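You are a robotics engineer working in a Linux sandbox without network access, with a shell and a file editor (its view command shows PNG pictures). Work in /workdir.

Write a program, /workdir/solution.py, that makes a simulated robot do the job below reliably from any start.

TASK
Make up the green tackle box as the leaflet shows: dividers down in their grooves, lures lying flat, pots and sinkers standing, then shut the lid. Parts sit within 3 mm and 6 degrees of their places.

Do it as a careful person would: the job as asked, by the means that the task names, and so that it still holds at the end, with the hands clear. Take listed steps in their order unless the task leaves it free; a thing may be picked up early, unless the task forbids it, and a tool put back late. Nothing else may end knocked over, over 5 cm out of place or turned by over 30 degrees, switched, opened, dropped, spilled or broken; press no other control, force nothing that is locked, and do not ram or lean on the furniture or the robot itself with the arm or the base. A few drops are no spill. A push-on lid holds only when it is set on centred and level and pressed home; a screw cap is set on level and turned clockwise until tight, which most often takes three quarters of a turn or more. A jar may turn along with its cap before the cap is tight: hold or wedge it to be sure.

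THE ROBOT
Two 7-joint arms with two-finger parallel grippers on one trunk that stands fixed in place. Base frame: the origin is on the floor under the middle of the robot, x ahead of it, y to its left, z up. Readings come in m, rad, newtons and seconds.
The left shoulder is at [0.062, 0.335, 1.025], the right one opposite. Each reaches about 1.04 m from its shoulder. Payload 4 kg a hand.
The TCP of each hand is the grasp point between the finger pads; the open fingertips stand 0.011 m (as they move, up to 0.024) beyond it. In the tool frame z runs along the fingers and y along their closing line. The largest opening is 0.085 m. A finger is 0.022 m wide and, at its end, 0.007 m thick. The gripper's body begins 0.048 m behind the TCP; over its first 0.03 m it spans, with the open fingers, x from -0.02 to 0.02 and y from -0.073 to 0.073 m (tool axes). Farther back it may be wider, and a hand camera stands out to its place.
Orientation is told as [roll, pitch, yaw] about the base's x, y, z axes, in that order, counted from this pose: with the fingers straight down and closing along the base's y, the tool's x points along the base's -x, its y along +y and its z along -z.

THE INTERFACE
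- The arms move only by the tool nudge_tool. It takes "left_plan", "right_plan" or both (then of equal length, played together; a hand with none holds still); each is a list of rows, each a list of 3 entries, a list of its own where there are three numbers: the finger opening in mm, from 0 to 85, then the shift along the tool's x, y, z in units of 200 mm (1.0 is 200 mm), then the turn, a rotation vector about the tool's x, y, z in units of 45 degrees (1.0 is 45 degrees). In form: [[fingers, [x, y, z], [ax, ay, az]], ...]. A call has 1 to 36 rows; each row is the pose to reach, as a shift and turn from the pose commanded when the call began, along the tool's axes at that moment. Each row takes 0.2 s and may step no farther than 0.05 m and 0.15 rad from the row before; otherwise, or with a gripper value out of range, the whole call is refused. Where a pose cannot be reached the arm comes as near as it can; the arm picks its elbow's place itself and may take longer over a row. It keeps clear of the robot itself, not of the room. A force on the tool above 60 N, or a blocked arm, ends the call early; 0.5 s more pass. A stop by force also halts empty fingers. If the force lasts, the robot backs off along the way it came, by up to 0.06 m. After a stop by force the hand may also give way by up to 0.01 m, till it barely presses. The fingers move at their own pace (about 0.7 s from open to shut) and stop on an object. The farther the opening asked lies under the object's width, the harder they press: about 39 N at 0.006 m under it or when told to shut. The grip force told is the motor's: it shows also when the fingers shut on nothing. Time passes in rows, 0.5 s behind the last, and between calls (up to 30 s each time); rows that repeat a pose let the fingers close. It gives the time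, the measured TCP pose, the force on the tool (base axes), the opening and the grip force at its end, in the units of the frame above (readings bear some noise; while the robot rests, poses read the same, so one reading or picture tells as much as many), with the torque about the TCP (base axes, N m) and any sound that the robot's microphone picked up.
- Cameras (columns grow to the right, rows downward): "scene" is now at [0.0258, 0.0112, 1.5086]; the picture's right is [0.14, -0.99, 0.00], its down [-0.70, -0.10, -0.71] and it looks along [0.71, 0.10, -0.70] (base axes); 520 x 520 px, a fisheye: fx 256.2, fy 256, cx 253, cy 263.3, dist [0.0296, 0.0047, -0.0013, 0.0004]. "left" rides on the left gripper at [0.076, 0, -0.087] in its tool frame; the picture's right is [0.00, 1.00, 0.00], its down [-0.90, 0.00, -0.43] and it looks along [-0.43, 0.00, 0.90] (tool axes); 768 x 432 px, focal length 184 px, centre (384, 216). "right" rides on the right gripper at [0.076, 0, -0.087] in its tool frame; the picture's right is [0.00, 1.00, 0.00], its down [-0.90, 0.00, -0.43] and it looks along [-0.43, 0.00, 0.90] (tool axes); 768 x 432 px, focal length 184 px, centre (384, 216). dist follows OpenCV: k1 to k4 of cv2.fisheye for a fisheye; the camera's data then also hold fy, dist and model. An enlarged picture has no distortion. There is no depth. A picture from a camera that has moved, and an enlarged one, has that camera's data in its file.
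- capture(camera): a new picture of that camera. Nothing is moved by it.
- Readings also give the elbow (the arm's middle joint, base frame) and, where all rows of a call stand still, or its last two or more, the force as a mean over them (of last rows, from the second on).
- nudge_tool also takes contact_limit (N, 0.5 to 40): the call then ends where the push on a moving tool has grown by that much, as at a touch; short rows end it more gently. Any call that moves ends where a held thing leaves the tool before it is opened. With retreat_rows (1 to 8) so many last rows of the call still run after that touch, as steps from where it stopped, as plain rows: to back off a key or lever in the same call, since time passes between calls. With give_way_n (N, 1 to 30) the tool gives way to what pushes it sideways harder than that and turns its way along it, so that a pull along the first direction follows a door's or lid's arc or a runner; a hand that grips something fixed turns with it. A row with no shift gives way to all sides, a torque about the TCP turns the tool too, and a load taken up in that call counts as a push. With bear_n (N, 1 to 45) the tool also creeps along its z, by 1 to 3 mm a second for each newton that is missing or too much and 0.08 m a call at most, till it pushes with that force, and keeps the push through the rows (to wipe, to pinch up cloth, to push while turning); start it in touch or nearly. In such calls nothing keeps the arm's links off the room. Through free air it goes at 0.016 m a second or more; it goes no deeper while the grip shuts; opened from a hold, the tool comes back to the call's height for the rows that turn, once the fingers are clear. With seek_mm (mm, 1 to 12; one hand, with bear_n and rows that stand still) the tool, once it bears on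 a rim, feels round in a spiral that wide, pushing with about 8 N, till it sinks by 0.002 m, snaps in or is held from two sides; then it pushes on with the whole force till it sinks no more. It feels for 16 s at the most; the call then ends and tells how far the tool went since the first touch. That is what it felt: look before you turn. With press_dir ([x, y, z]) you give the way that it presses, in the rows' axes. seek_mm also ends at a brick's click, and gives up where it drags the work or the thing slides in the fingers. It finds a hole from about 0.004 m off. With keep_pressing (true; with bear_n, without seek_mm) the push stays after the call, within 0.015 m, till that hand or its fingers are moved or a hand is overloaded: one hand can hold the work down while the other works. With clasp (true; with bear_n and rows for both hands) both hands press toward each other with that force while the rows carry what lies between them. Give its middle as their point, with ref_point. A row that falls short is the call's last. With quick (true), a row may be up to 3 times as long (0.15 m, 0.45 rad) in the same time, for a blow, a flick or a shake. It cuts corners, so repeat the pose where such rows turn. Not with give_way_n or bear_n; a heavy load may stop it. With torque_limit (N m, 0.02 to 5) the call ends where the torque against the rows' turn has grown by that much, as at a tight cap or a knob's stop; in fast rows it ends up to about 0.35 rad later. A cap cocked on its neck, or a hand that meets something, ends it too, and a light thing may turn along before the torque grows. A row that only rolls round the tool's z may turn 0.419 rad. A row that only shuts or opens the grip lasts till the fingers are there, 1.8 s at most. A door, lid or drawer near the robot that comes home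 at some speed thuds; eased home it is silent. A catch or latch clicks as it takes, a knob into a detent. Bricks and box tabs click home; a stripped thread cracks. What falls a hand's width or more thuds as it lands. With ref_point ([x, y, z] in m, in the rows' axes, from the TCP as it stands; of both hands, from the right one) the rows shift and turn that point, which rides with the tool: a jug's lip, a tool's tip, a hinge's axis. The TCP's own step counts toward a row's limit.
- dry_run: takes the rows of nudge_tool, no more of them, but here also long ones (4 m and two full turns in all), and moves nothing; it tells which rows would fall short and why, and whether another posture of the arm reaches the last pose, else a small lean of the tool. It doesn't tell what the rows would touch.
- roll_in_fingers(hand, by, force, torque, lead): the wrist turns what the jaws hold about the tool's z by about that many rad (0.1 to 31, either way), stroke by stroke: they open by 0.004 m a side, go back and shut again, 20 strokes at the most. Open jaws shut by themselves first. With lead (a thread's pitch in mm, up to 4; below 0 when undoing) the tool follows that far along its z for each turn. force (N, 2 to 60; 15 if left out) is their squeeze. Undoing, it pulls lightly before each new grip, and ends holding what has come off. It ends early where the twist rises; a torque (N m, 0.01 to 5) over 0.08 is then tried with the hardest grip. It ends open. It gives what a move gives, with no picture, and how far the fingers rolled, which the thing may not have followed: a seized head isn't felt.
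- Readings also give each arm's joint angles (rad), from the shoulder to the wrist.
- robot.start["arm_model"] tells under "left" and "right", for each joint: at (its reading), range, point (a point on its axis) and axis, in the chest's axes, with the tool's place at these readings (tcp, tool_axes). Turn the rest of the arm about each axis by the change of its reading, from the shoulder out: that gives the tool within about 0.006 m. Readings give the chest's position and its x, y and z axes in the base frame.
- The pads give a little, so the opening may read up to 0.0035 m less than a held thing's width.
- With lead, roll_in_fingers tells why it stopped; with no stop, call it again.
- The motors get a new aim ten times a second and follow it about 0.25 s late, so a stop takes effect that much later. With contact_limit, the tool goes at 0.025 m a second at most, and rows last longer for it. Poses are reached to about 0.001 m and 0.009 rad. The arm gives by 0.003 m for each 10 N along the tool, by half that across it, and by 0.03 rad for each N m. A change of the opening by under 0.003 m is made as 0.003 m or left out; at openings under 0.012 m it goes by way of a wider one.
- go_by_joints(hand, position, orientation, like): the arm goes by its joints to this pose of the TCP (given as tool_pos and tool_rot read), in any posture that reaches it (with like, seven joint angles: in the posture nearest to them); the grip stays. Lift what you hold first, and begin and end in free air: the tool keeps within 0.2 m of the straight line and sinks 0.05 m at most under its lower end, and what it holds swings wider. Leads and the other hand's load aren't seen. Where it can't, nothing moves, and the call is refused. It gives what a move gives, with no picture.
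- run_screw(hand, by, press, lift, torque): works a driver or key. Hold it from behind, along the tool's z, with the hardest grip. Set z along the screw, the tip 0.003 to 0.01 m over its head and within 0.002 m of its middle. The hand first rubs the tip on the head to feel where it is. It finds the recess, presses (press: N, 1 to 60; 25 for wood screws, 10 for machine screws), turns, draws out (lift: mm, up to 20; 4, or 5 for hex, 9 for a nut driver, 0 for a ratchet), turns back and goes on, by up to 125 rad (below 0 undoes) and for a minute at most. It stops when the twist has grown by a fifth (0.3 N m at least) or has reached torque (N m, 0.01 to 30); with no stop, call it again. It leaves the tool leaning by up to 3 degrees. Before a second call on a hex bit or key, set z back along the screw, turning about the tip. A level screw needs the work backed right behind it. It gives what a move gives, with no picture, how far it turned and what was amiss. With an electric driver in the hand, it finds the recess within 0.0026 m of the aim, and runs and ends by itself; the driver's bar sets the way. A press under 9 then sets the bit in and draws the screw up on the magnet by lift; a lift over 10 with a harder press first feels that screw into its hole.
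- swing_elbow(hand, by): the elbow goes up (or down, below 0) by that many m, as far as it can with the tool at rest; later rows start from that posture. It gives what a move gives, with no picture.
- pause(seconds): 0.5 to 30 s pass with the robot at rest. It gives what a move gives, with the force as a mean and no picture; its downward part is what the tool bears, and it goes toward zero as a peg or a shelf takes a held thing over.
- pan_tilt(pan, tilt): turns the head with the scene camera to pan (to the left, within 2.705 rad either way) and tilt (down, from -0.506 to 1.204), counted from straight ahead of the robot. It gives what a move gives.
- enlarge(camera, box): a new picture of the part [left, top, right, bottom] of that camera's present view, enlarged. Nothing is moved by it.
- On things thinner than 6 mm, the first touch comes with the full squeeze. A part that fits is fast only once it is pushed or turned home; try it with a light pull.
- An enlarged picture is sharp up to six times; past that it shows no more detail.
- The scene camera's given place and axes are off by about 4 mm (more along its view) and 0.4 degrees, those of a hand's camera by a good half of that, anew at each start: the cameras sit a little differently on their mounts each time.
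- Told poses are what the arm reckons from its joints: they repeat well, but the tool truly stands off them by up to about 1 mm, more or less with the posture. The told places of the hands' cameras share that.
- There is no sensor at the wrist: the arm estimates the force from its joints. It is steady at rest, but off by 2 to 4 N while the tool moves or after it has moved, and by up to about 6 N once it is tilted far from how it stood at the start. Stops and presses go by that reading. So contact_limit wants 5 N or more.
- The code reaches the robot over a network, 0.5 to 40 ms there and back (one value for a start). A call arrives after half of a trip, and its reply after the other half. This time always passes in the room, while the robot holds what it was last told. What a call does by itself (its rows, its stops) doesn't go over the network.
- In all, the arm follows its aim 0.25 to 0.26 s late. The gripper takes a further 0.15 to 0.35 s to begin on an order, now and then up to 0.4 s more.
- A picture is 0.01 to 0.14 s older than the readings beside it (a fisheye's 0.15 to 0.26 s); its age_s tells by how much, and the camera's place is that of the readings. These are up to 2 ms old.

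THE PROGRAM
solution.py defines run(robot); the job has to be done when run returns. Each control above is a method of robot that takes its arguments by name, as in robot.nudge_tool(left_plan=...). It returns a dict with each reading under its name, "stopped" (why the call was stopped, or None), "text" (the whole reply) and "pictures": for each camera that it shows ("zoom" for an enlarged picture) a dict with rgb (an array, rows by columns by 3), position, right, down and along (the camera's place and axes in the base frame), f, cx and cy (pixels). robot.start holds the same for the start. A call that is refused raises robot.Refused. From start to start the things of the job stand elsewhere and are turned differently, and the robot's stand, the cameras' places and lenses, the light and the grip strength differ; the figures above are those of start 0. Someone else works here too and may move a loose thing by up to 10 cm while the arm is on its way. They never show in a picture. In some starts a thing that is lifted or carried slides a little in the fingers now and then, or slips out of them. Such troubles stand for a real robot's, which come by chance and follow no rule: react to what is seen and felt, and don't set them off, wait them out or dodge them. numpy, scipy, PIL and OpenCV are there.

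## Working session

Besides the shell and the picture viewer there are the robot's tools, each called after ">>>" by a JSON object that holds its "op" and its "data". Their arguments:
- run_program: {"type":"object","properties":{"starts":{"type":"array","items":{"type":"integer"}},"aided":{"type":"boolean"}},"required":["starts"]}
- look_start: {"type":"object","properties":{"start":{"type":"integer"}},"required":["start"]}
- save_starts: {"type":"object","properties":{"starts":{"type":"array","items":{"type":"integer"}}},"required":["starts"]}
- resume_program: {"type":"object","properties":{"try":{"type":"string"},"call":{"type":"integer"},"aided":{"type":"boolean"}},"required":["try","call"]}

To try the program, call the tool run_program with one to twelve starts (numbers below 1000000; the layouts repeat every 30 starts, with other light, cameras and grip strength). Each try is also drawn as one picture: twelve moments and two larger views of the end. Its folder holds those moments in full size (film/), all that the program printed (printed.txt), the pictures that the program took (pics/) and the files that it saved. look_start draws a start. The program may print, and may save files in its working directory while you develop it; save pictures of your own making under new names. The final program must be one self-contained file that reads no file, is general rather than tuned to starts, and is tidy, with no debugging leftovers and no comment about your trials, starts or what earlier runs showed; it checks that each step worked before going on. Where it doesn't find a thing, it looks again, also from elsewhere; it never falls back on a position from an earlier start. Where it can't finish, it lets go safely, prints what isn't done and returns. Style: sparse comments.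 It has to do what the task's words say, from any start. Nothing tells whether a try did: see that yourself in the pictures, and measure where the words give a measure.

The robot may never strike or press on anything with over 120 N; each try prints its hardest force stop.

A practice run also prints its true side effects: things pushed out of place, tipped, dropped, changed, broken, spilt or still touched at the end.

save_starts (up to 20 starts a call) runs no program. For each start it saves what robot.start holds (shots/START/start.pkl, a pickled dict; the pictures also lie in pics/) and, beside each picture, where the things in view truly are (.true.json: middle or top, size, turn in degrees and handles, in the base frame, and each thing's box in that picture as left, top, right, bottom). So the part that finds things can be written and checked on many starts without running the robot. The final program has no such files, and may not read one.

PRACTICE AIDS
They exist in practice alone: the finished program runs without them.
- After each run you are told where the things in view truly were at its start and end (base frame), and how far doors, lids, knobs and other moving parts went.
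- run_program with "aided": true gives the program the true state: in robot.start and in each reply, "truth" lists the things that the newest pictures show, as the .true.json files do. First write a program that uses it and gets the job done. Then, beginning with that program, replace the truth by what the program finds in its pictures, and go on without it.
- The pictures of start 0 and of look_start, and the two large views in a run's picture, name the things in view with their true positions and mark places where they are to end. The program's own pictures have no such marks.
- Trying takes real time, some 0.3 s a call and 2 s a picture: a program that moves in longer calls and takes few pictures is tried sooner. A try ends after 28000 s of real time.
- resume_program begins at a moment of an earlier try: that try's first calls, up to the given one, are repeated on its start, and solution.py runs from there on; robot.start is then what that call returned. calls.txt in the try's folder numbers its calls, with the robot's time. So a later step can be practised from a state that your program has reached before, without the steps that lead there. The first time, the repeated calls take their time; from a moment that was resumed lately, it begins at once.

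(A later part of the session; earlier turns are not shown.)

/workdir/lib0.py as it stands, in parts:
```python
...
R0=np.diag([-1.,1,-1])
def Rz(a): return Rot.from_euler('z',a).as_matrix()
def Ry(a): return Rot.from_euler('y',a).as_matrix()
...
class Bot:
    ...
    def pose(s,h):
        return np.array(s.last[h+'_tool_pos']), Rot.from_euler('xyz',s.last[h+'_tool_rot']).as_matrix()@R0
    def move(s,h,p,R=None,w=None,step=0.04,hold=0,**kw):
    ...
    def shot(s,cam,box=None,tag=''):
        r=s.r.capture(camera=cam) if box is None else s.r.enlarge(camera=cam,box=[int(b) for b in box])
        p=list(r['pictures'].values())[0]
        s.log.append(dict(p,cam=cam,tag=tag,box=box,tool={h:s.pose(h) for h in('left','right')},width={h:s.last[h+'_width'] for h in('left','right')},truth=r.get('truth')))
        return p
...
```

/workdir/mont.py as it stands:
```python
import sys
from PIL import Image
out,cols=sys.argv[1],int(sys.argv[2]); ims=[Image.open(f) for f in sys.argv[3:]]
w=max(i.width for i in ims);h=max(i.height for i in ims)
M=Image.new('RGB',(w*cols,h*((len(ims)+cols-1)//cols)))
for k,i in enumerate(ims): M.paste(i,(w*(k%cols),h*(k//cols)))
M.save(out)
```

View /workdir/v.png

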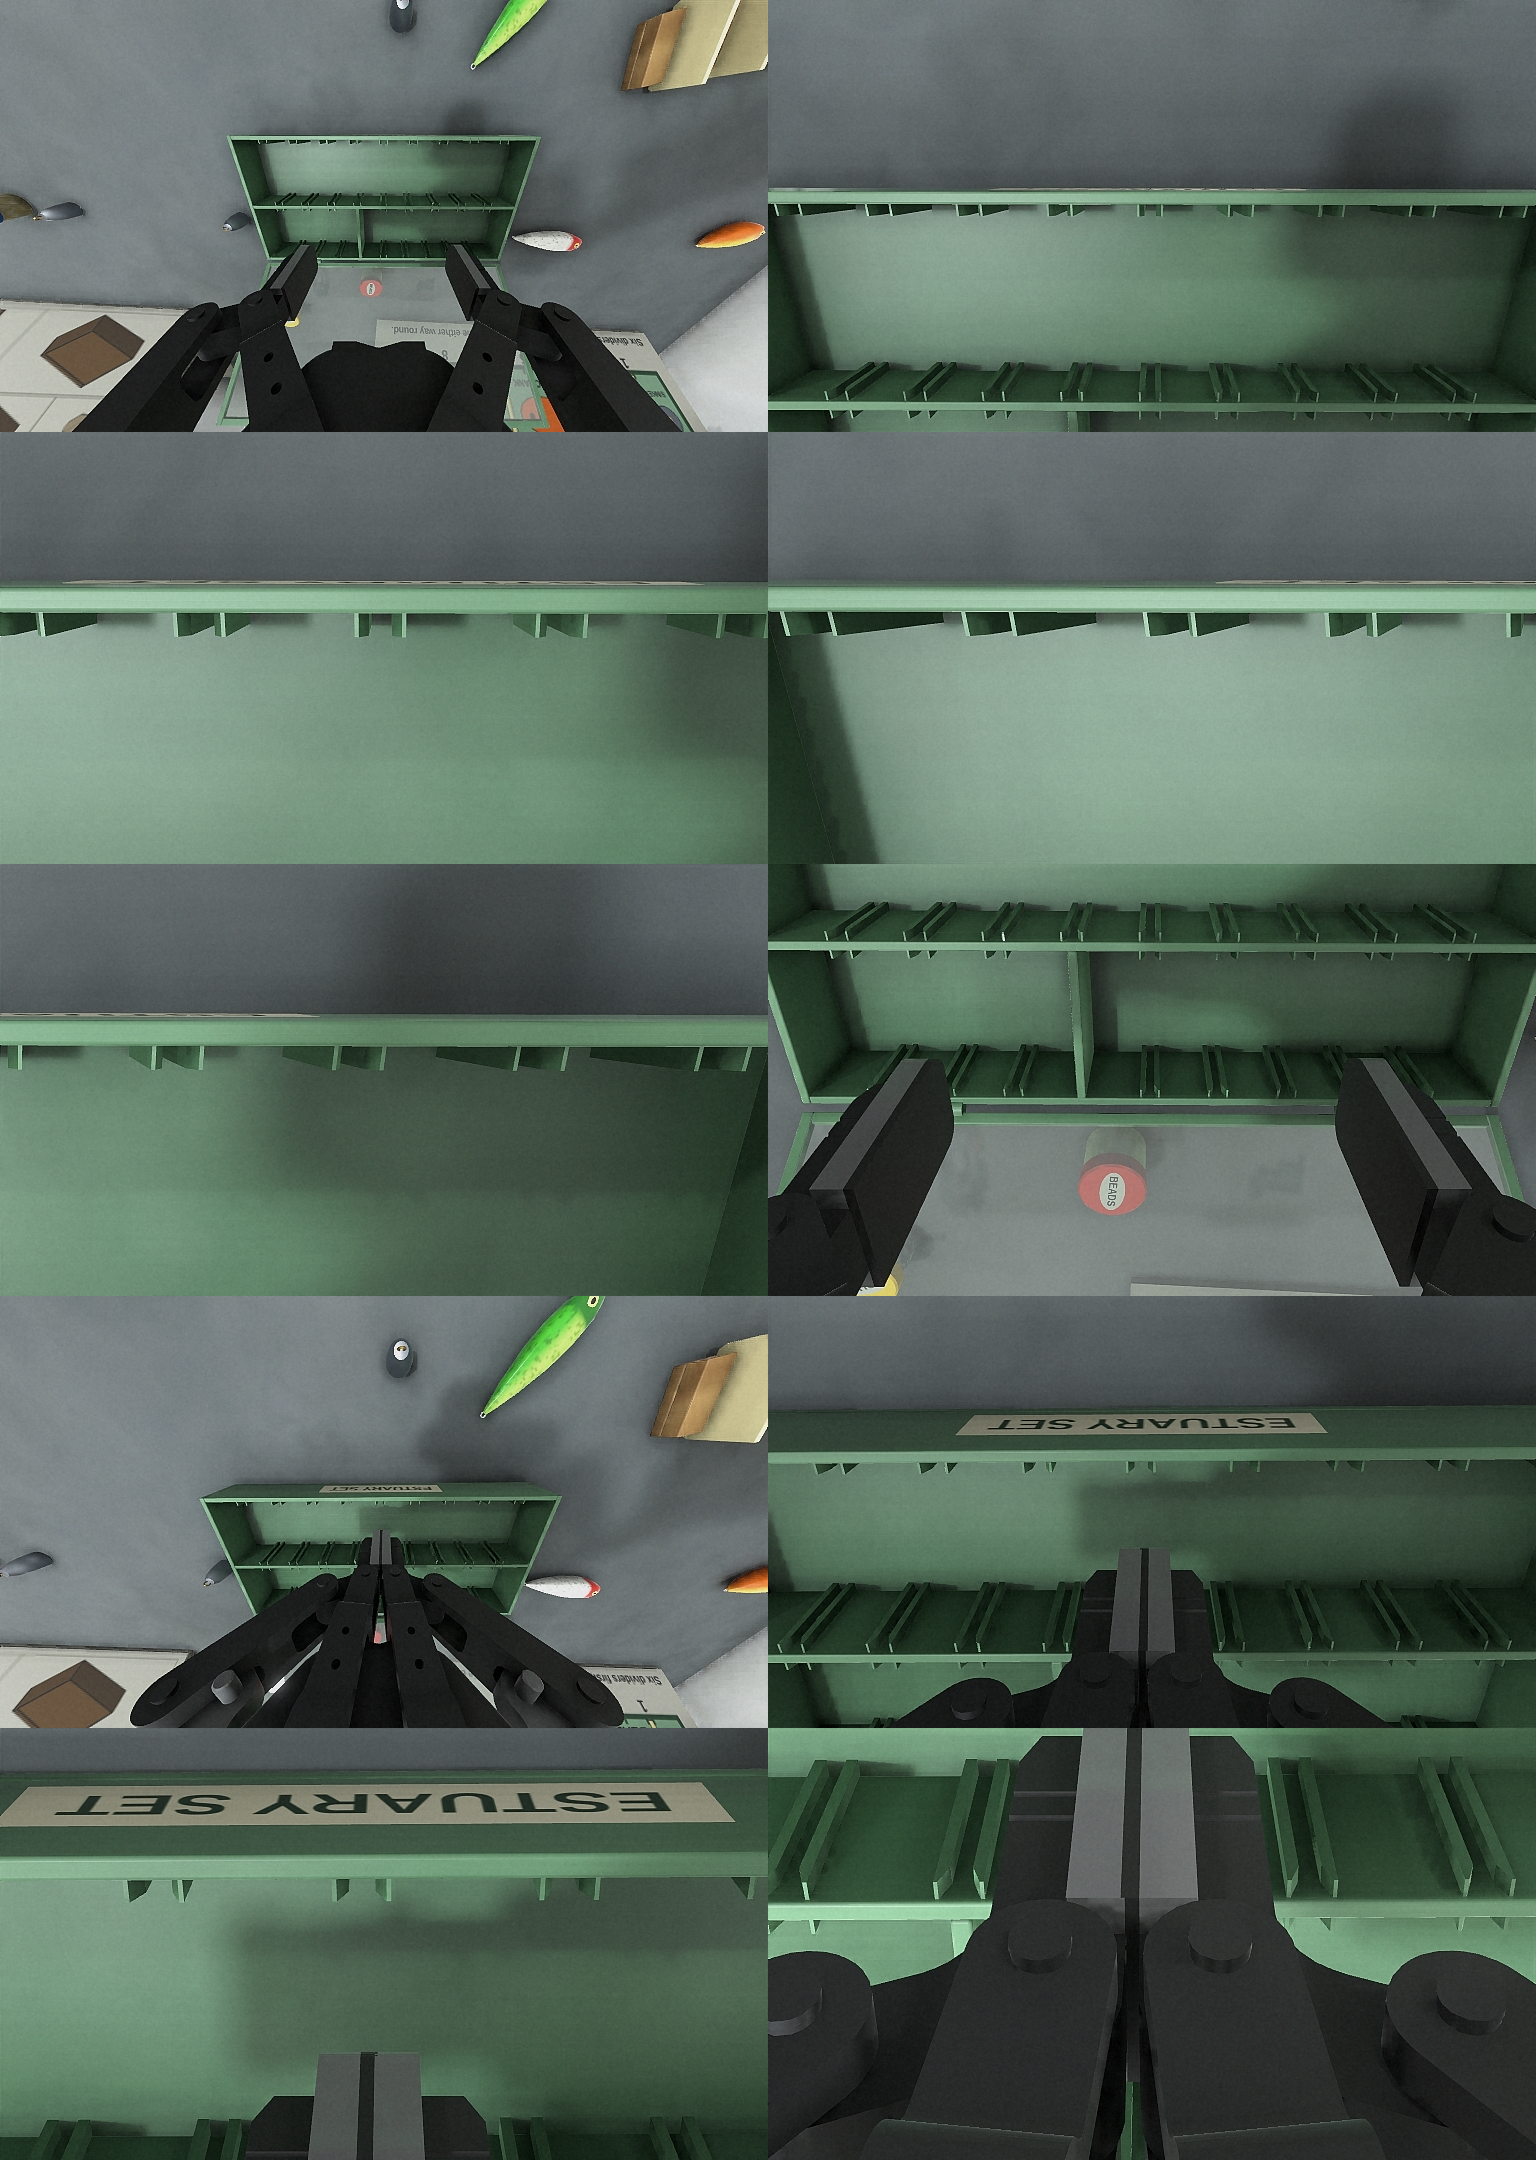

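```bash
cd /workdir; cat > geo.py <<'E'
import numpy as np, cv2, pickle, json
def project(p,P):
    d=np.asarray(P,float)-p['position']
    x,y,z=d@p['right'],d@p['down'],d@p['along']
    if p.get('model')=='fisheye':
        r=np.hypot(x,y)+1e-12; t=np.arctan2(r,z); k=p['dist']
        s=t*(1+k[0]*t**2+k[1]*t**4+k[2]*t**6+k[3]*t**8)/r
        return np.stack([p['cx']+p['f']*x*s,p['cy']+p['fy']*y*s],-1)
    z=np.maximum(z,1e-6)
    return np.stack([p['cx']+p['f']*x/z,p['cy']+p['f']*y/z],-1)
def ray(p,uv):
    uv=np.asarray(uv,float)
    x=(uv[...,0]-p['cx'])/p['f']; y=(uv[...,1]-p['cy'])/p.get('fy',p['f'])
    if p.get('model')=='fisheye':
        rd=np.hypot(x,y)+1e-12; t=rd.copy(); k=p['dist']
        for _ in range(8): t=rd/(1+k[0]*t**2+k[1]*t**4+k[2]*t**6+k[3]*t**8)
        x,y,z=x/rd*np.sin(t),y/rd*np.sin(t),np.cos(t)
    else: z=np.ones_like(x)
    d=x[...,None]*p['right']+y[...,None]*p['down']+z[...,None]*p['along']
    return d/np.linalg.norm(d,axis=-1,keepdims=True)
def onz(p,uv,z):
    d=ray(p,uv); return p['position']+d*((z-p['position'][2])/d[...,2])[...,None]
def topview(p,z,x0,x1,y0,y1,res):
    X,Y=np.meshgrid(np.arange(x1,x0,-res),np.arange(y1,y0,-res),indexing='ij')
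    uv=project(p,np.stack([X,Y,np.full_like(X,z)],-1)).astype(np.float32)
    return cv2.remap(p['rgb'],uv[...,0],uv[...,1],cv2.INTER_LINEAR)
def start(s): return pickle.load(open(f'/workdir/shots/{s}/start.pkl','rb'))
def truth(s):
    T={}
    for c in ['scene','left','right']:
        for t in json.load(open(f'/workdir/shots/{s}/pics/000_{c}.true.json'))['things']:
            T[(t['name'],tuple(t['centre']))]=t
    return list(T.values())
def save(n,a): cv2.imwrite(n,np.ascontiguousarray(a[...,::-1]))
E
python3 -c "
from geo import *
ims=[]
for s in [0,1,3,4,6,7,11,13,15,17,19,22,23,25,28,29]:
    d=start(s)
    a=topview(d['pictures']['left'],0.74,0.1,1.15,-0.7,0.85,0.003)
    for y in np.arange(-0.6,0.81,0.2): cv2.line(a,(int((0.85-y)/0.003),0),(int((0.85-y)/0.003),8),(255,0,0),1)
    cv2.line(a,(int((0.85-.6)/0.003),0),(int((0.85-.6)/0.003),400),(255,0,0),1)
    cv2.line(a,(0,int((1.15-.8)/0.003)),(600,int((1.15-.8)/0.003)),(255,0,0),1)
    b=topview(d['pictures']['scene'],0.74,0.1,1.15,-0.7,0.85,0.003)
    cv2.line(b,(int((0.85-.6)/0.003),0),(int((0.85-.6)/0.003),400),(255,0,0),1)
    cv2.line(b,(0,int((1.15-.8)/0.003)),(600,int((1.15-.8)/0.003)),(255,0,0),1)
    cv2.putText(b,str(s),(5,20),0,0.7,(255,0,0),2)
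    ims.append(b)
save('v.png',np.vstack([np.hstack(ims[i:i+4]) for i in range(0,16,4)]))
"
```

```text
(no output)
```

View /workdir/v.png

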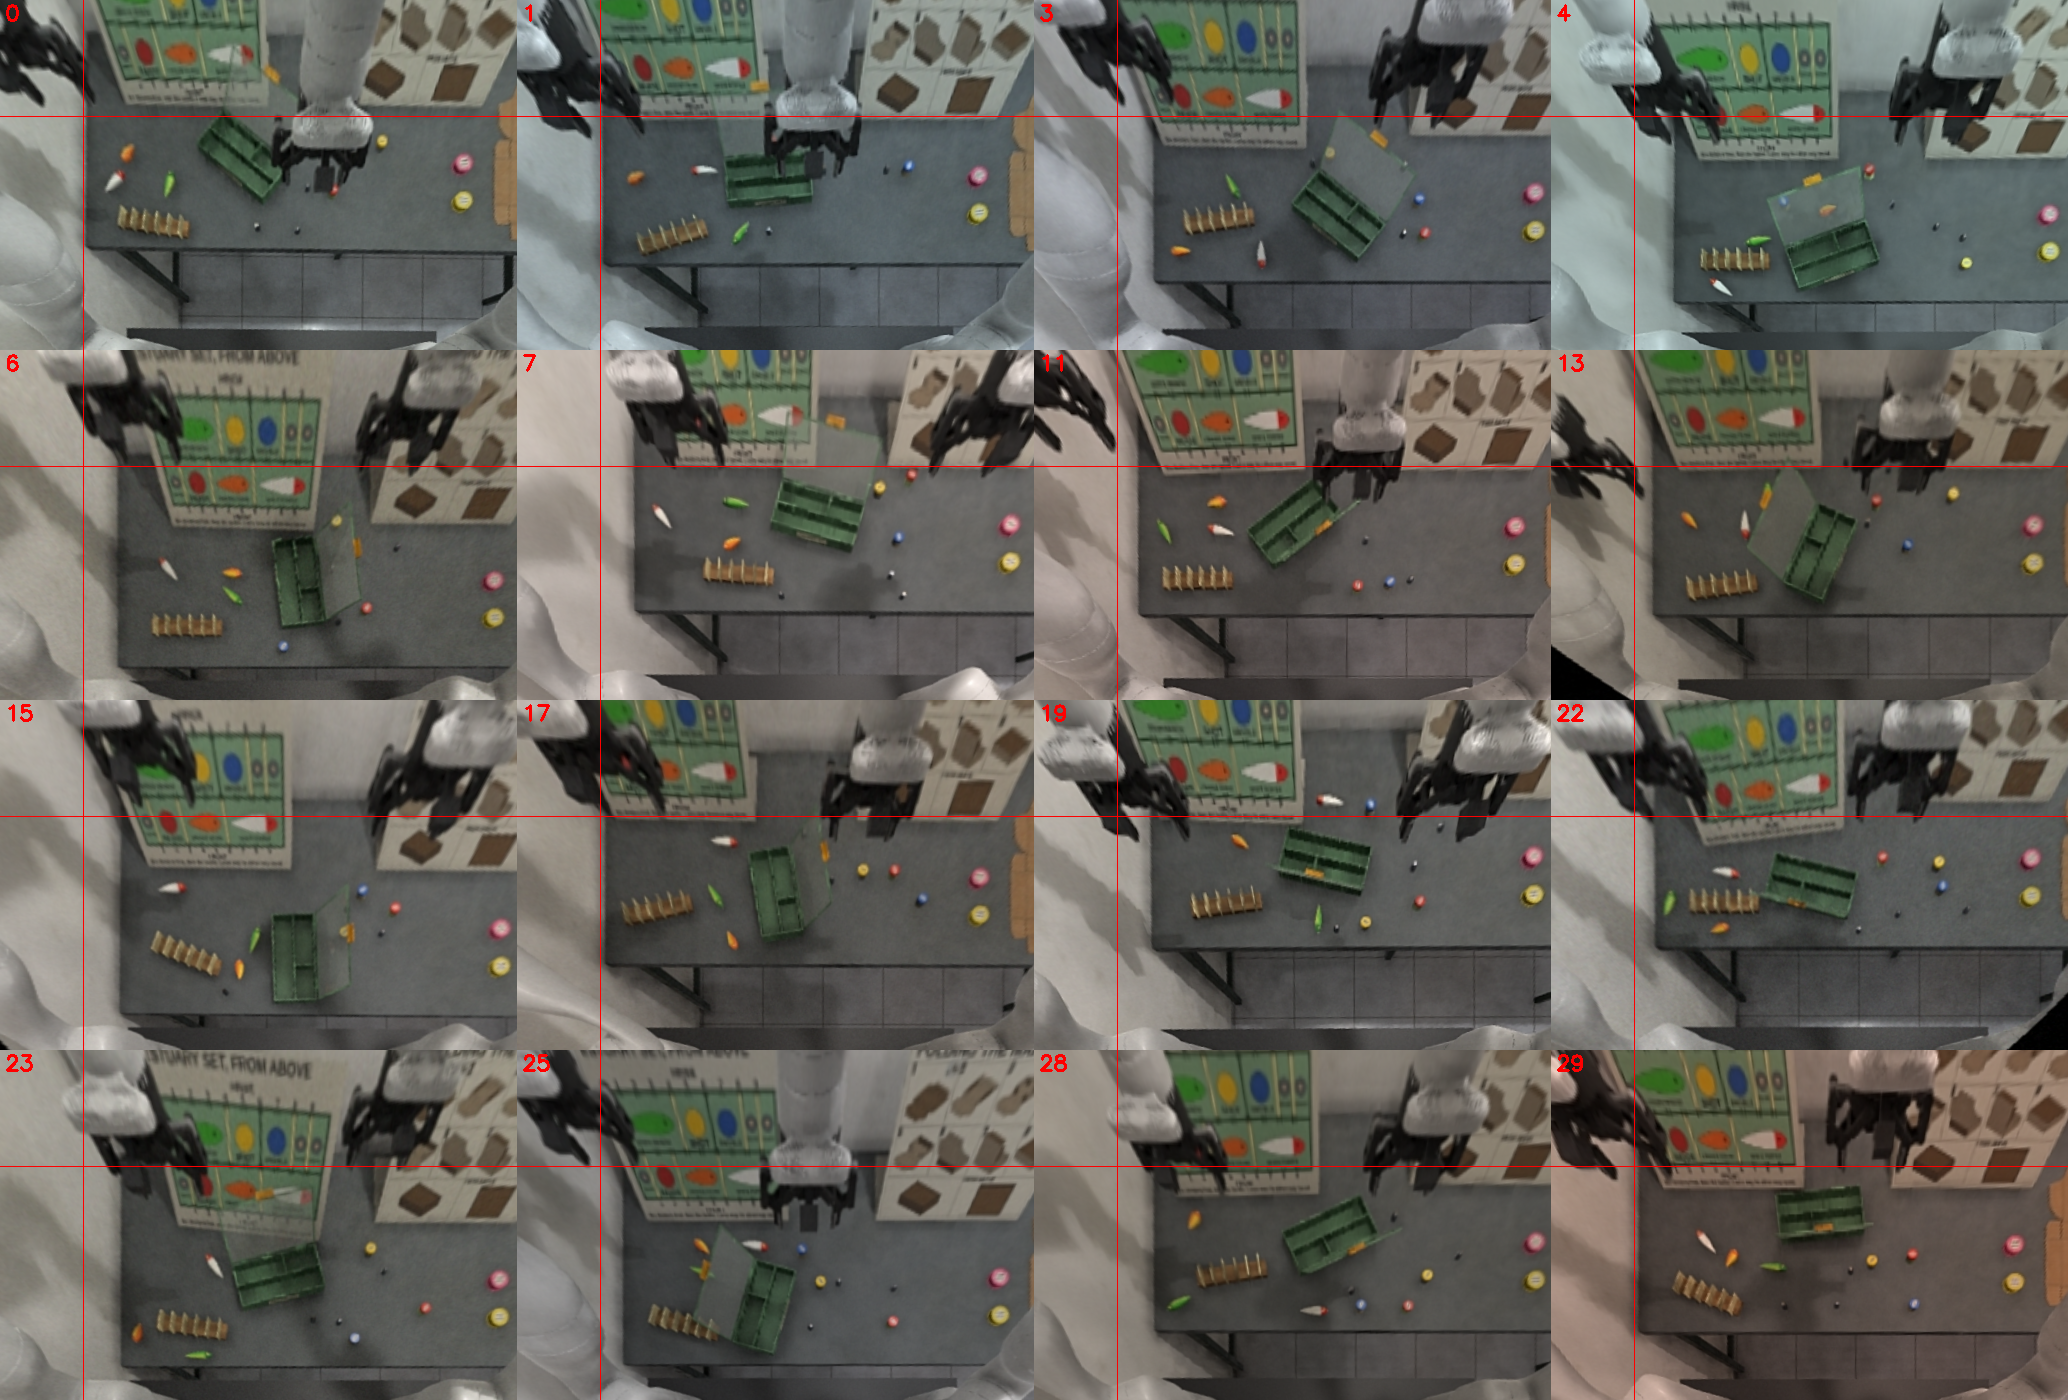

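```bash
cd /workdir/runs/005_start1/pics; python3 /workdir/mont.py /workdir/v.png 2 021_left.png 022_zoom.png 028_right.png 029_zoom.png 002_zoom.png 031_zoom.png
```

```text
(no output)
```

View /workdir/v.png

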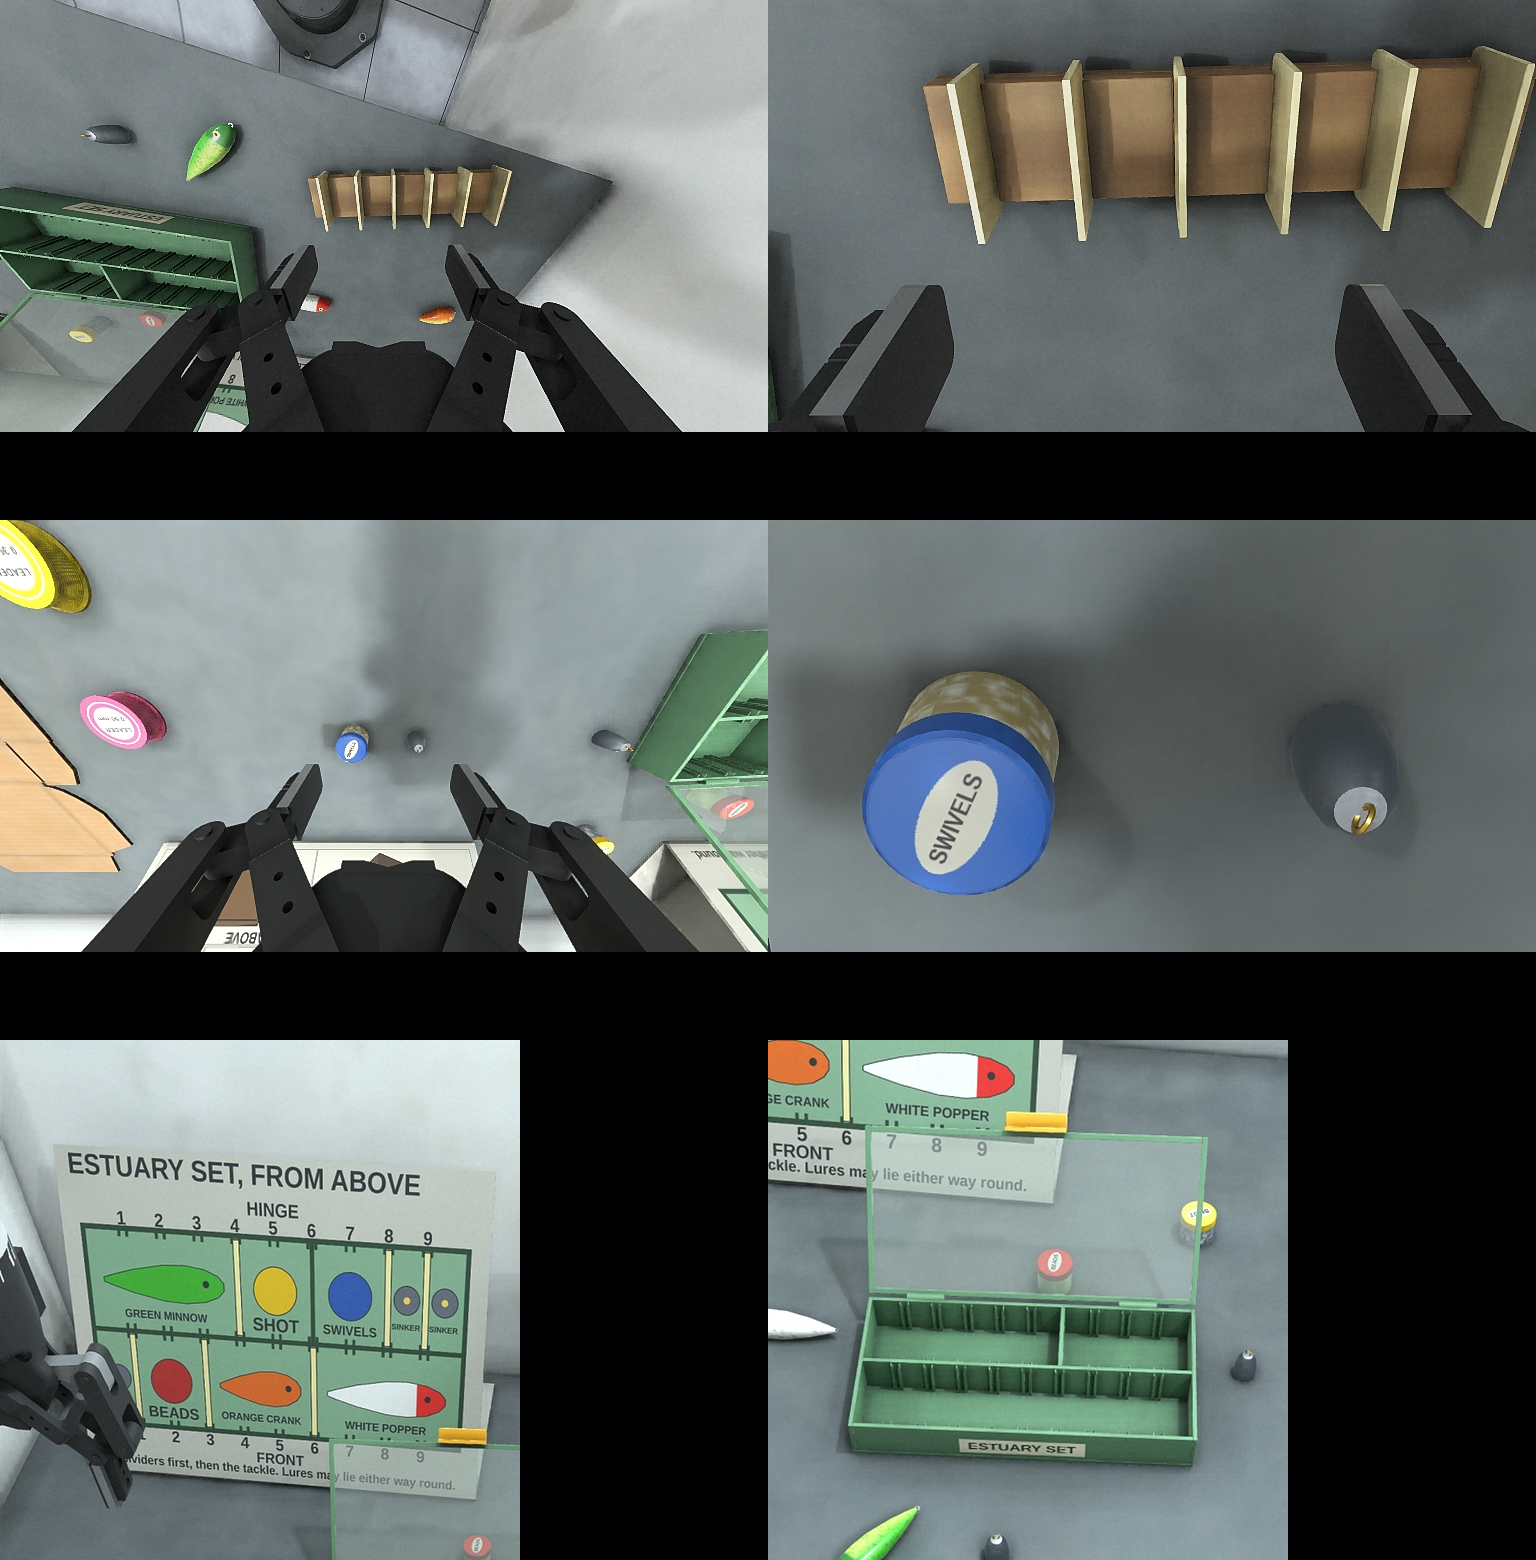

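```bash
cd /workdir; cat >> lib0.py <<'E'
def rodr(k,a):
    K=np.array([[0,-k[2],k[1]],[k[2],0,-k[0]],[-k[1],k[0],0]])
    return np.eye(3)+np.sin(a)[...,None,None]*K+(1-np.cos(a))[...,None,None]*(K@K)
class Kin:
    def __init__(s,start,h):
        m=start['arm_model'][h]; C=np.array(start['chest axes']).T; c=np.array(start['chest position'])
        s.at=np.array(m['at']); s.lim=np.array(m['range']); s.pt=np.array(m['point'])@C.T+c
        s.ax=np.array(m['axis'])@C.T; s.ax/=np.linalg.norm(s.ax,axis=1,keepdims=True)
        s.tcp=C@m['tcp']+c; s.R=C@np.array(m['tool_axes']).T
    def fk(s,q):
        q=np.atleast_2d(q); n=len(q); R=np.tile(np.eye(3),(n,1,1)); t=np.zeros((n,3)); P=[];A=[]
        for j in range(7):
            P.append(R@s.pt[j]+t); A.append(R@s.ax[j])
            R=R@rodr(s.ax[j],q[:,j]-s.at[j]); t=P[-1]-R@s.pt[j]
        return R@s.tcp+t,R@s.R,np.stack(P,1),np.stack(A,1)
    def ik(s,p,R,q0,fix=2):
        q=np.array(q0,float)[None]
        for _ in range(100):
            t,Rt,P,A=s.fk(q)
            e=np.r_[p-t[0],0.3*Rot.from_matrix(R@Rt[0].T).as_rotvec()]
            J=np.hstack([np.cross(A[0],t[0]-P[0]),0.3*A[0]]).T
            if fix is not None: J[:,fix]=0
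            d=J.T@np.linalg.solve(J@J.T+1e-4*np.eye(6),e); q=q+d*min(1,0.3/(abs(d).max()+1e-9))
        q[0,6]=(q[0,6]+np.pi)%(2*np.pi)-np.pi
        return q[0],np.linalg.norm(e)
def gbj(b,h,p,R,q3=0.):
    k=Kin(b.r.start,h); q0=np.array(b.last[h+'_joint angles']); q0[2]=q3
    q,e=k.ik(np.array(p),R,q0)
    try:
        b.last=b.r.go_by_joints(hand=h,position=list(map(float,p)),orientation=Rot.from_matrix(R@R0).as_euler('xyz').tolist(),like=q.tolist())
    except b.r.Refused as ex: print('refused',ex,q,e); return
    p1,R1=b.pose(h)
    print('gbj',h,'t',b.last['t'],'err',np.round((p1-p)*1000,1),np.round(np.degrees(Rot.from_matrix(R1@R.T).as_rotvec()),2),'want',q.round(3),round(e,4),'got',b.last[h+'_joint angles'],b.last[h+'_elbow'],b.last['stopped'])
def zoomat(b,cam,P,half,tag=''):
    h=cam; p,R=b.pose(h); c=R.T@(np.array(P)-p)-[0.076,0,-0.087]
    x,y,z=c[1],c@[-0.903,0,-0.43],c@[-0.43,0,0.903]
    u,v=384+183.5*x/z,216+183.5*y/z
    u=np.clip(u,half,768-half); v=np.clip(v,half*9/16,432-half*9/16)
    return b.shot(cam,[u-half,v-half*9/16,u+half,v+half*9/16],tag)
E
cat lib0.py > solution.py; cat >> solution.py <<'E'
import time
def run(robot):
    b=Bot(robot); t0=time.time(); d=np.radians
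    gbj(b,'right',[0.45,-0.35,1.05],R0)
    gbj(b,'left',[0.5,0.2,1.05],R0,0.3)
    # right camera looks along +y
    Rh=Rz(d(90))@Ry(d(-65))@R0
    gbj(b,'right',[0.5,-0.12,1.05],Rh)
    print('real',time.time()-t0)
    zoomat(b,'right',[0.5,0.2,1.15],150,'xz')
    b.move('left',[0.5,0.2,1.05],Rz(d(90))@R0)
    zoomat(b,'right',[0.5,0.2,1.15],150,'yz85')
    zoomat(b,'right',[0.5,0.2,1.09],80,'yz85')
    for w in (50,30,10,0):
        b.move('left',[0.5,0.2,1.05],Rz(d(90))@R0,w=w,hold=5)
        zoomat(b,'right',[0.5,0.2,1.09],80,f'yz{w}')
    print('real',time.time()-t0)
    b.move('left',[0.5,0.2,1.05],R0)
    zoomat(b,'right',[0.5,0.2,1.09],80,'xz0')
    b.move('left',[0.45,0.3,1.05],R0,w=85)
    # side views of the box and parts (start 14)
    b.move('right',[0.575,-0.17,0.95],Rh)
    b.move('right',[0.575,-0.17,0.83],Rh)
    b.shot('right'); zoomat(b,'right',[0.58,-0.04,0.82],200,'lid'); zoomat(b,'right',[0.6,-0.04,0.775],64,'hinge'); zoomat(b,'right',[0.63,0.08,0.89],64,'tab')
    b.move('right',[0.575,-0.17,0.9],Rh)
    b.move('right',[0.344,-0.235,0.9],Rh)
    b.move('right',[0.344,-0.235,0.795],Rh)
    zoomat(b,'right',[0.344,-0.221,0.753],64,'sinker'); zoomat(b,'right',[0.358,-0.085,0.753],64,'pot')
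    print('real',time.time()-t0)
    b.save()
E
```

```text
(no output)
```

>>> {"op": "run_program", "data": {"starts": [14]}}

```text
start 14: the program ran to its end; ended at 61 s after 29 calls; force stops 0; side effects: none; picture: runs/006_start14/film.png
truly, at the start (base frame, m): green tackle box middle [0.54, 0.082, 0.757], turned -88.0 degrees; box divider middle [0.409, 0.446, 0.761], turned -100.0 degrees; box divider middle [0.403, 0.412, 0.761], turned -100.0 degrees; box divider middle [0.397, 0.379, 0.761], turned -100.0 degrees; box divider middle [0.392, 0.345, 0.761], turned -100.0 degrees; box divider middle [0.386, 0.312, 0.761], turned -100.0 degrees; box divider middle [0.38, 0.278, 0.761], turned -100.0 degrees; green minnow lure middle [0.547, 0.412, 0.748], turned -94.0 degrees; white popper lure middle [0.582, 0.277, 0.748], turned -40.0 degrees; orange crank lure middle [0.644, 0.449, 0.748], turned 114.0 degrees; yellow shot pot middle [0.681, 0.084, 0.753], turned -87.0 degrees; blue swivel pot middle [0.358, -0.085, 0.753], turned 47.0 degrees; red bead pot middle [0.429, -0.109, 0.753], turned 65.0 degrees; bell sinker middle [0.344, -0.221, 0.753], turned -138.0 degrees; bell sinker middle [0.431, 0.112, 0.753], turned 139.0 degrees; bell sinker middle [0.639, -0.117, 0.753], turned -139.0 degrees
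truly, at the end (base frame, m): green tackle box middle [0.54, 0.082, 0.757], turned -88.0 degrees; box divider middle [0.409, 0.446, 0.761], turned -100.0 degrees; box divider middle [0.403, 0.412, 0.761], turned -100.0 degrees; box divider middle [0.397, 0.379, 0.761], turned -100.0 degrees; box divider middle [0.392, 0.345, 0.761], turned -100.0 degrees; box divider middle [0.386, 0.312, 0.761], turned -100.0 degrees; box divider middle [0.38, 0.278, 0.761], turned -100.0 degrees; green minnow lure middle [0.547, 0.412, 0.748], turned -94.0 degrees; white popper lure middle [0.582, 0.277, 0.748], turned -40.0 degrees; orange crank lure middle [0.644, 0.449, 0.748], turned 114.0 degrees; yellow shot pot middle [0.681, 0.084, 0.753], turned -87.0 degrees; blue swivel pot middle [0.358, -0.085, 0.753], turned 47.0 degrees; red bead pot middle [0.429, -0.109, 0.753], turned 65.0 degrees; bell sinker middle [0.344, -0.221, 0.753], turned -138.0 degrees; bell sinker middle [0.431, 0.112, 0.753], turned 139.0 degrees; bell sinker middle [0.639, -0.117, 0.753], turned -139.0 degrees
gbj right t 16.3 err [-0.1 -0.3 -0.3] [-0.11 -0.    0.29] want [-0.055  0.205  0.     1.613 -0.     1.323 -3.086] 0.0 got [0.07, 0.202, 0.154, 1.62, -0.03, 1.321, -3.047] [0.1462, -0.3288, 1.4369] None
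gbj left t 33.1 err [ 0.5  0.3 -0.5] [0.11 0.   0.11] want [ 0.487  0.366  0.3    1.402 -0.108  1.39   2.956] 0.0 got [0.426, 0.365, 0.209, 1.4, -0.075, 1.386, 2.925] [0.1999, 0.2731, 1.4171] None
gbj right t 40.2 err [-0.2  0.1  0. ] [ 0.03  0.29 -0.11] want [-0.162  0.523  0.     1.773 -1.138  1.399 -0.847] 0.0 got [-0.175, 0.525, -0.019, 1.773, -1.133, 1.391, -0.855] [0.2669, -0.3721, 1.389] None
real 18.941976070404053
left t 43.2 err [0.1 0.  0. ] [-0.    0.17  0.01] F [-0.4, -1.4, -0.6] w 0.0851 0.0 q [0.639, 0.387, 0.538, 1.405, -0.197, 1.407, 1.468] None []
left t 45.0 err [ 0.1  0.  -0.1] [ 0.11 -0.29 -0.05] F [0.5, -0.5, -1.5] w 0.0504 0.1 q [0.644, 0.382, 0.536, 1.414, -0.192, 1.395, 1.466] None []
left t 46.8 err [ 0.1  0.  -0.1] [-0.06  0.23 -0.1 ] F [0.8, -0.3, -1.1] w 0.0305 0.1 q [0.639, 0.387, 0.536, 1.403, -0.197, 1.407, 1.47] None []
left t 48.6 err [ 0.1  0.  -0.1] [-0.06  0.23 -0.1 ] F [0.8, -0.2, -1.2] w 0.0104 0.0 q [0.639, 0.387, 0.536, 1.403, -0.197, 1.407, 1.47] None []
left t 50.3 err [ 0.   0.  -0.1] [ 0.11 -0.34 -0.1 ] F [1.0, -0.9, -1.2] w 0.0 21.1 q [0.644, 0.38, 0.536, 1.414, -0.192, 1.396, 1.466] None []
real 26.753761291503906
left t 53.3 err [-0.5  0.1  0.6] [-0.23 -0.11  0.06] F [0.6, -1.0, -0.2] w 0.0 21.2 q [0.447, 0.361, 0.243, 1.403, -0.091, 1.384, 2.937] None []
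left t 54.6 err [-0.9 -0.3  0.5] [-0.11 -0.23 -0.11] F [0.1, -1.4, -1.1] w 0.0851 0.1 q [0.077, 0.201, 0.003, 1.618, -0.002, 1.319, 3.07] None []
right t 56.0 err [ 0.8 -0.1 -0.1] [ 0.09 -0.22  0.06] F [-4.6, 2.3, 2.5] w 0.0851 0.0 q [-0.232, 0.834, 0.002, 1.543, -1.107, 1.41, -0.745] None []
right t 57.1 err [0.4 0.5 0.6] [ 0.2  -0.24 -0.05] F [-2.7, 0.0, 2.7] w 0.0851 0.1 q [-0.232, 1.059, 0.0, 1.545, -1.154, 1.312, -0.536] None []
right t 58.2 err [-0.6 -0.1  0.2] [-0.2   0.24  0.24] F [-4.6, 0.6, 1.8] w 0.0851 0.1 q [-0.227, 0.922, 0.005, 1.552, -1.119, 1.368, -0.665] None []
right t 60.1 err [-0.2  1.   0.1] [-0.08 -0.24 -0.11] F [-4.8, 0.3, 0.2] w 0.0851 0.0 q [-0.499, 0.723, 0.112, 2.234, -0.956, 1.299, -0.117] None []
right t 61.4 err [-0.2  0.5 -0.8] [-0.03 -0.12  0.04] F [-3.2, -0.5, 2.0] w 0.0851 0.0 q [-0.52, 1.038, 0.08, 2.182, -1.052, 1.154, 0.113] None []
real 34.56776022911072
```

```bash
cd /workdir; cat > meas1.py <<'E'
from geo import *
L=pickle.load(open('runs/006_start14/log.pkl','rb'))
def rect(p,o,a,b,ra,rb,res,step=0.01):
    A,B=np.meshgrid(np.arange(ra[0],ra[1],res),np.arange(rb[1],rb[0],-res))
    uv=project(p,o+A[...,None]*a+B[...,None]*b).astype(np.float32)
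    im=cv2.remap(p['rgb'],uv[...,0],uv[...,1],cv2.INTER_LINEAR)
    im=(255*(im/255.)**0.6).astype(np.uint8)
    ov=im.copy()
    for v in np.arange(np.ceil(ra[0]/step),ra[1]/step):
        x=int(round((v*step-ra[0])/res)); cv2.line(ov,(x,0),(x,im.shape[0]),(255,0,0) if v%5==0 else (0,200,255),1)
        if v%2==0: cv2.putText(im,str(int(round(v*step*1000))),(x,12),0,0.35,(255,0,0),1)
    for v in np.arange(np.ceil(rb[0]/step),rb[1]/step):
        y=int(round((rb[1]-v*step)/res)); cv2.line(ov,(0,y),(im.shape[1],y),(255,0,0) if v%5==0 else (0,200,255),1)
        if v%2==0: cv2.putText(im,str(int(round(v*step*1000))),(0,y),0,0.35,(255,0,0),1)
    return cv2.addWeighted(im,0.7,ov,0.3,0)
if __name__=='__main__':
    ims=[]
    for p in L:
        t=p['tag']; o,R=p['tool']['left']
        if t[:2] in('xz','yz'):
            big=p['box'][2]-p['box'][0]>200
            ims.append(rect(p,o,R[:,0 if t[0]=='x' else 1],-R[:,2],(-0.125,0.125),(-0.035,0.245 if big else 0.125),0.0005))
    top=np.hstack(ims[:2]+[np.zeros_like(ims[0])]); 
    save('v.png',np.vstack([top,np.hstack(ims[2:5]),np.hstack(ims[5:8])]))
E
python3 meas1.py
```

```text
(no output)
```

View /workdir/v.png

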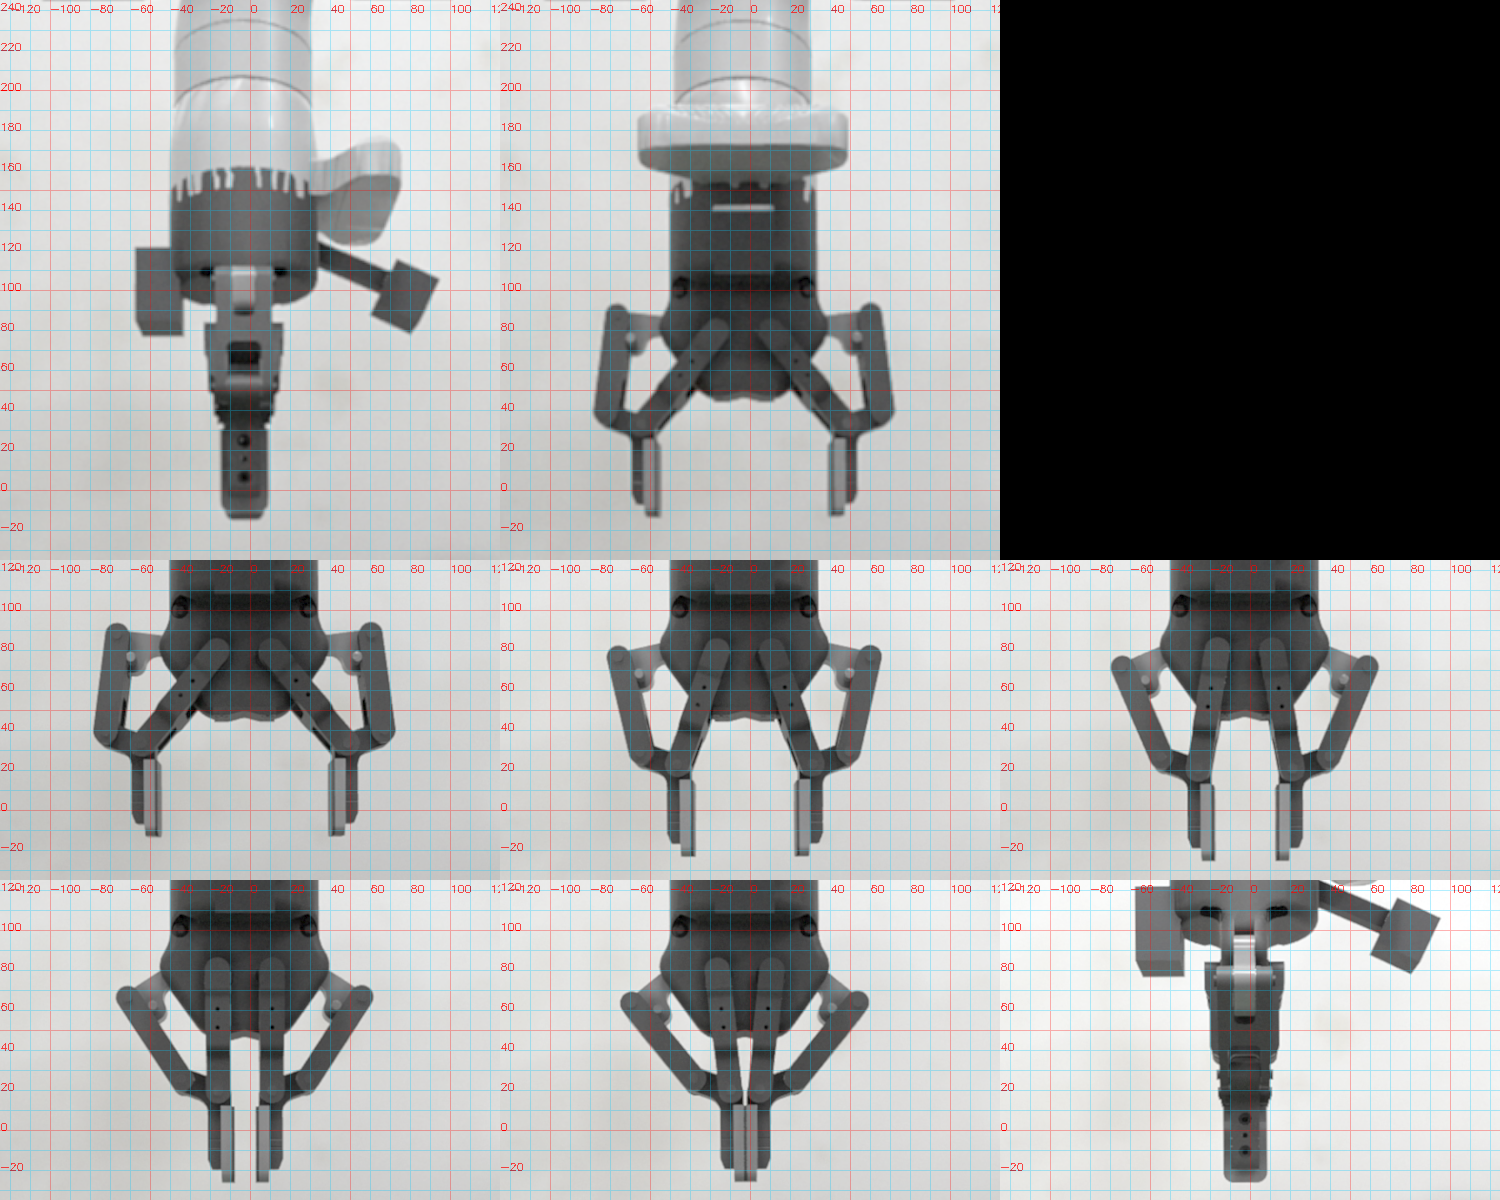

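```bash
cd /workdir
cat > meas2.py <<'E'
from meas1 import *
T={p['tag']:p for p in L}
yaw=np.radians(-88); ex=np.array([np.cos(yaw),np.sin(yaw),0]); ey=np.array([-ex[1],ex[0],0]); ez=np.array([0,0,1.]); c=np.array([.54,.082,.74])
a=rect(T['lid'],c+ex*0.123,ey,ez,(-0.07,0.13),(-0.01,0.19),0.00025)
b=rect(T['hinge'],c+ex*0.123,ey,ez,(0.03,0.09),(0.01,0.06),0.000125)
t=T['tab']['rgb']
s=T['pot']['rgb']; 
M=np.zeros((1300,1570,3),np.uint8)
def put(i,y,x): M[y:y+i.shape[0],x:x+i.shape[1]]=i
put(a,0,0);put(b,0,800);put(t,400,800);put(s,840,0);put(T['sinker']['rgb'],840,800)
save('v.png',M)
E
python3 meas2.py
```

```text
(no output)
```

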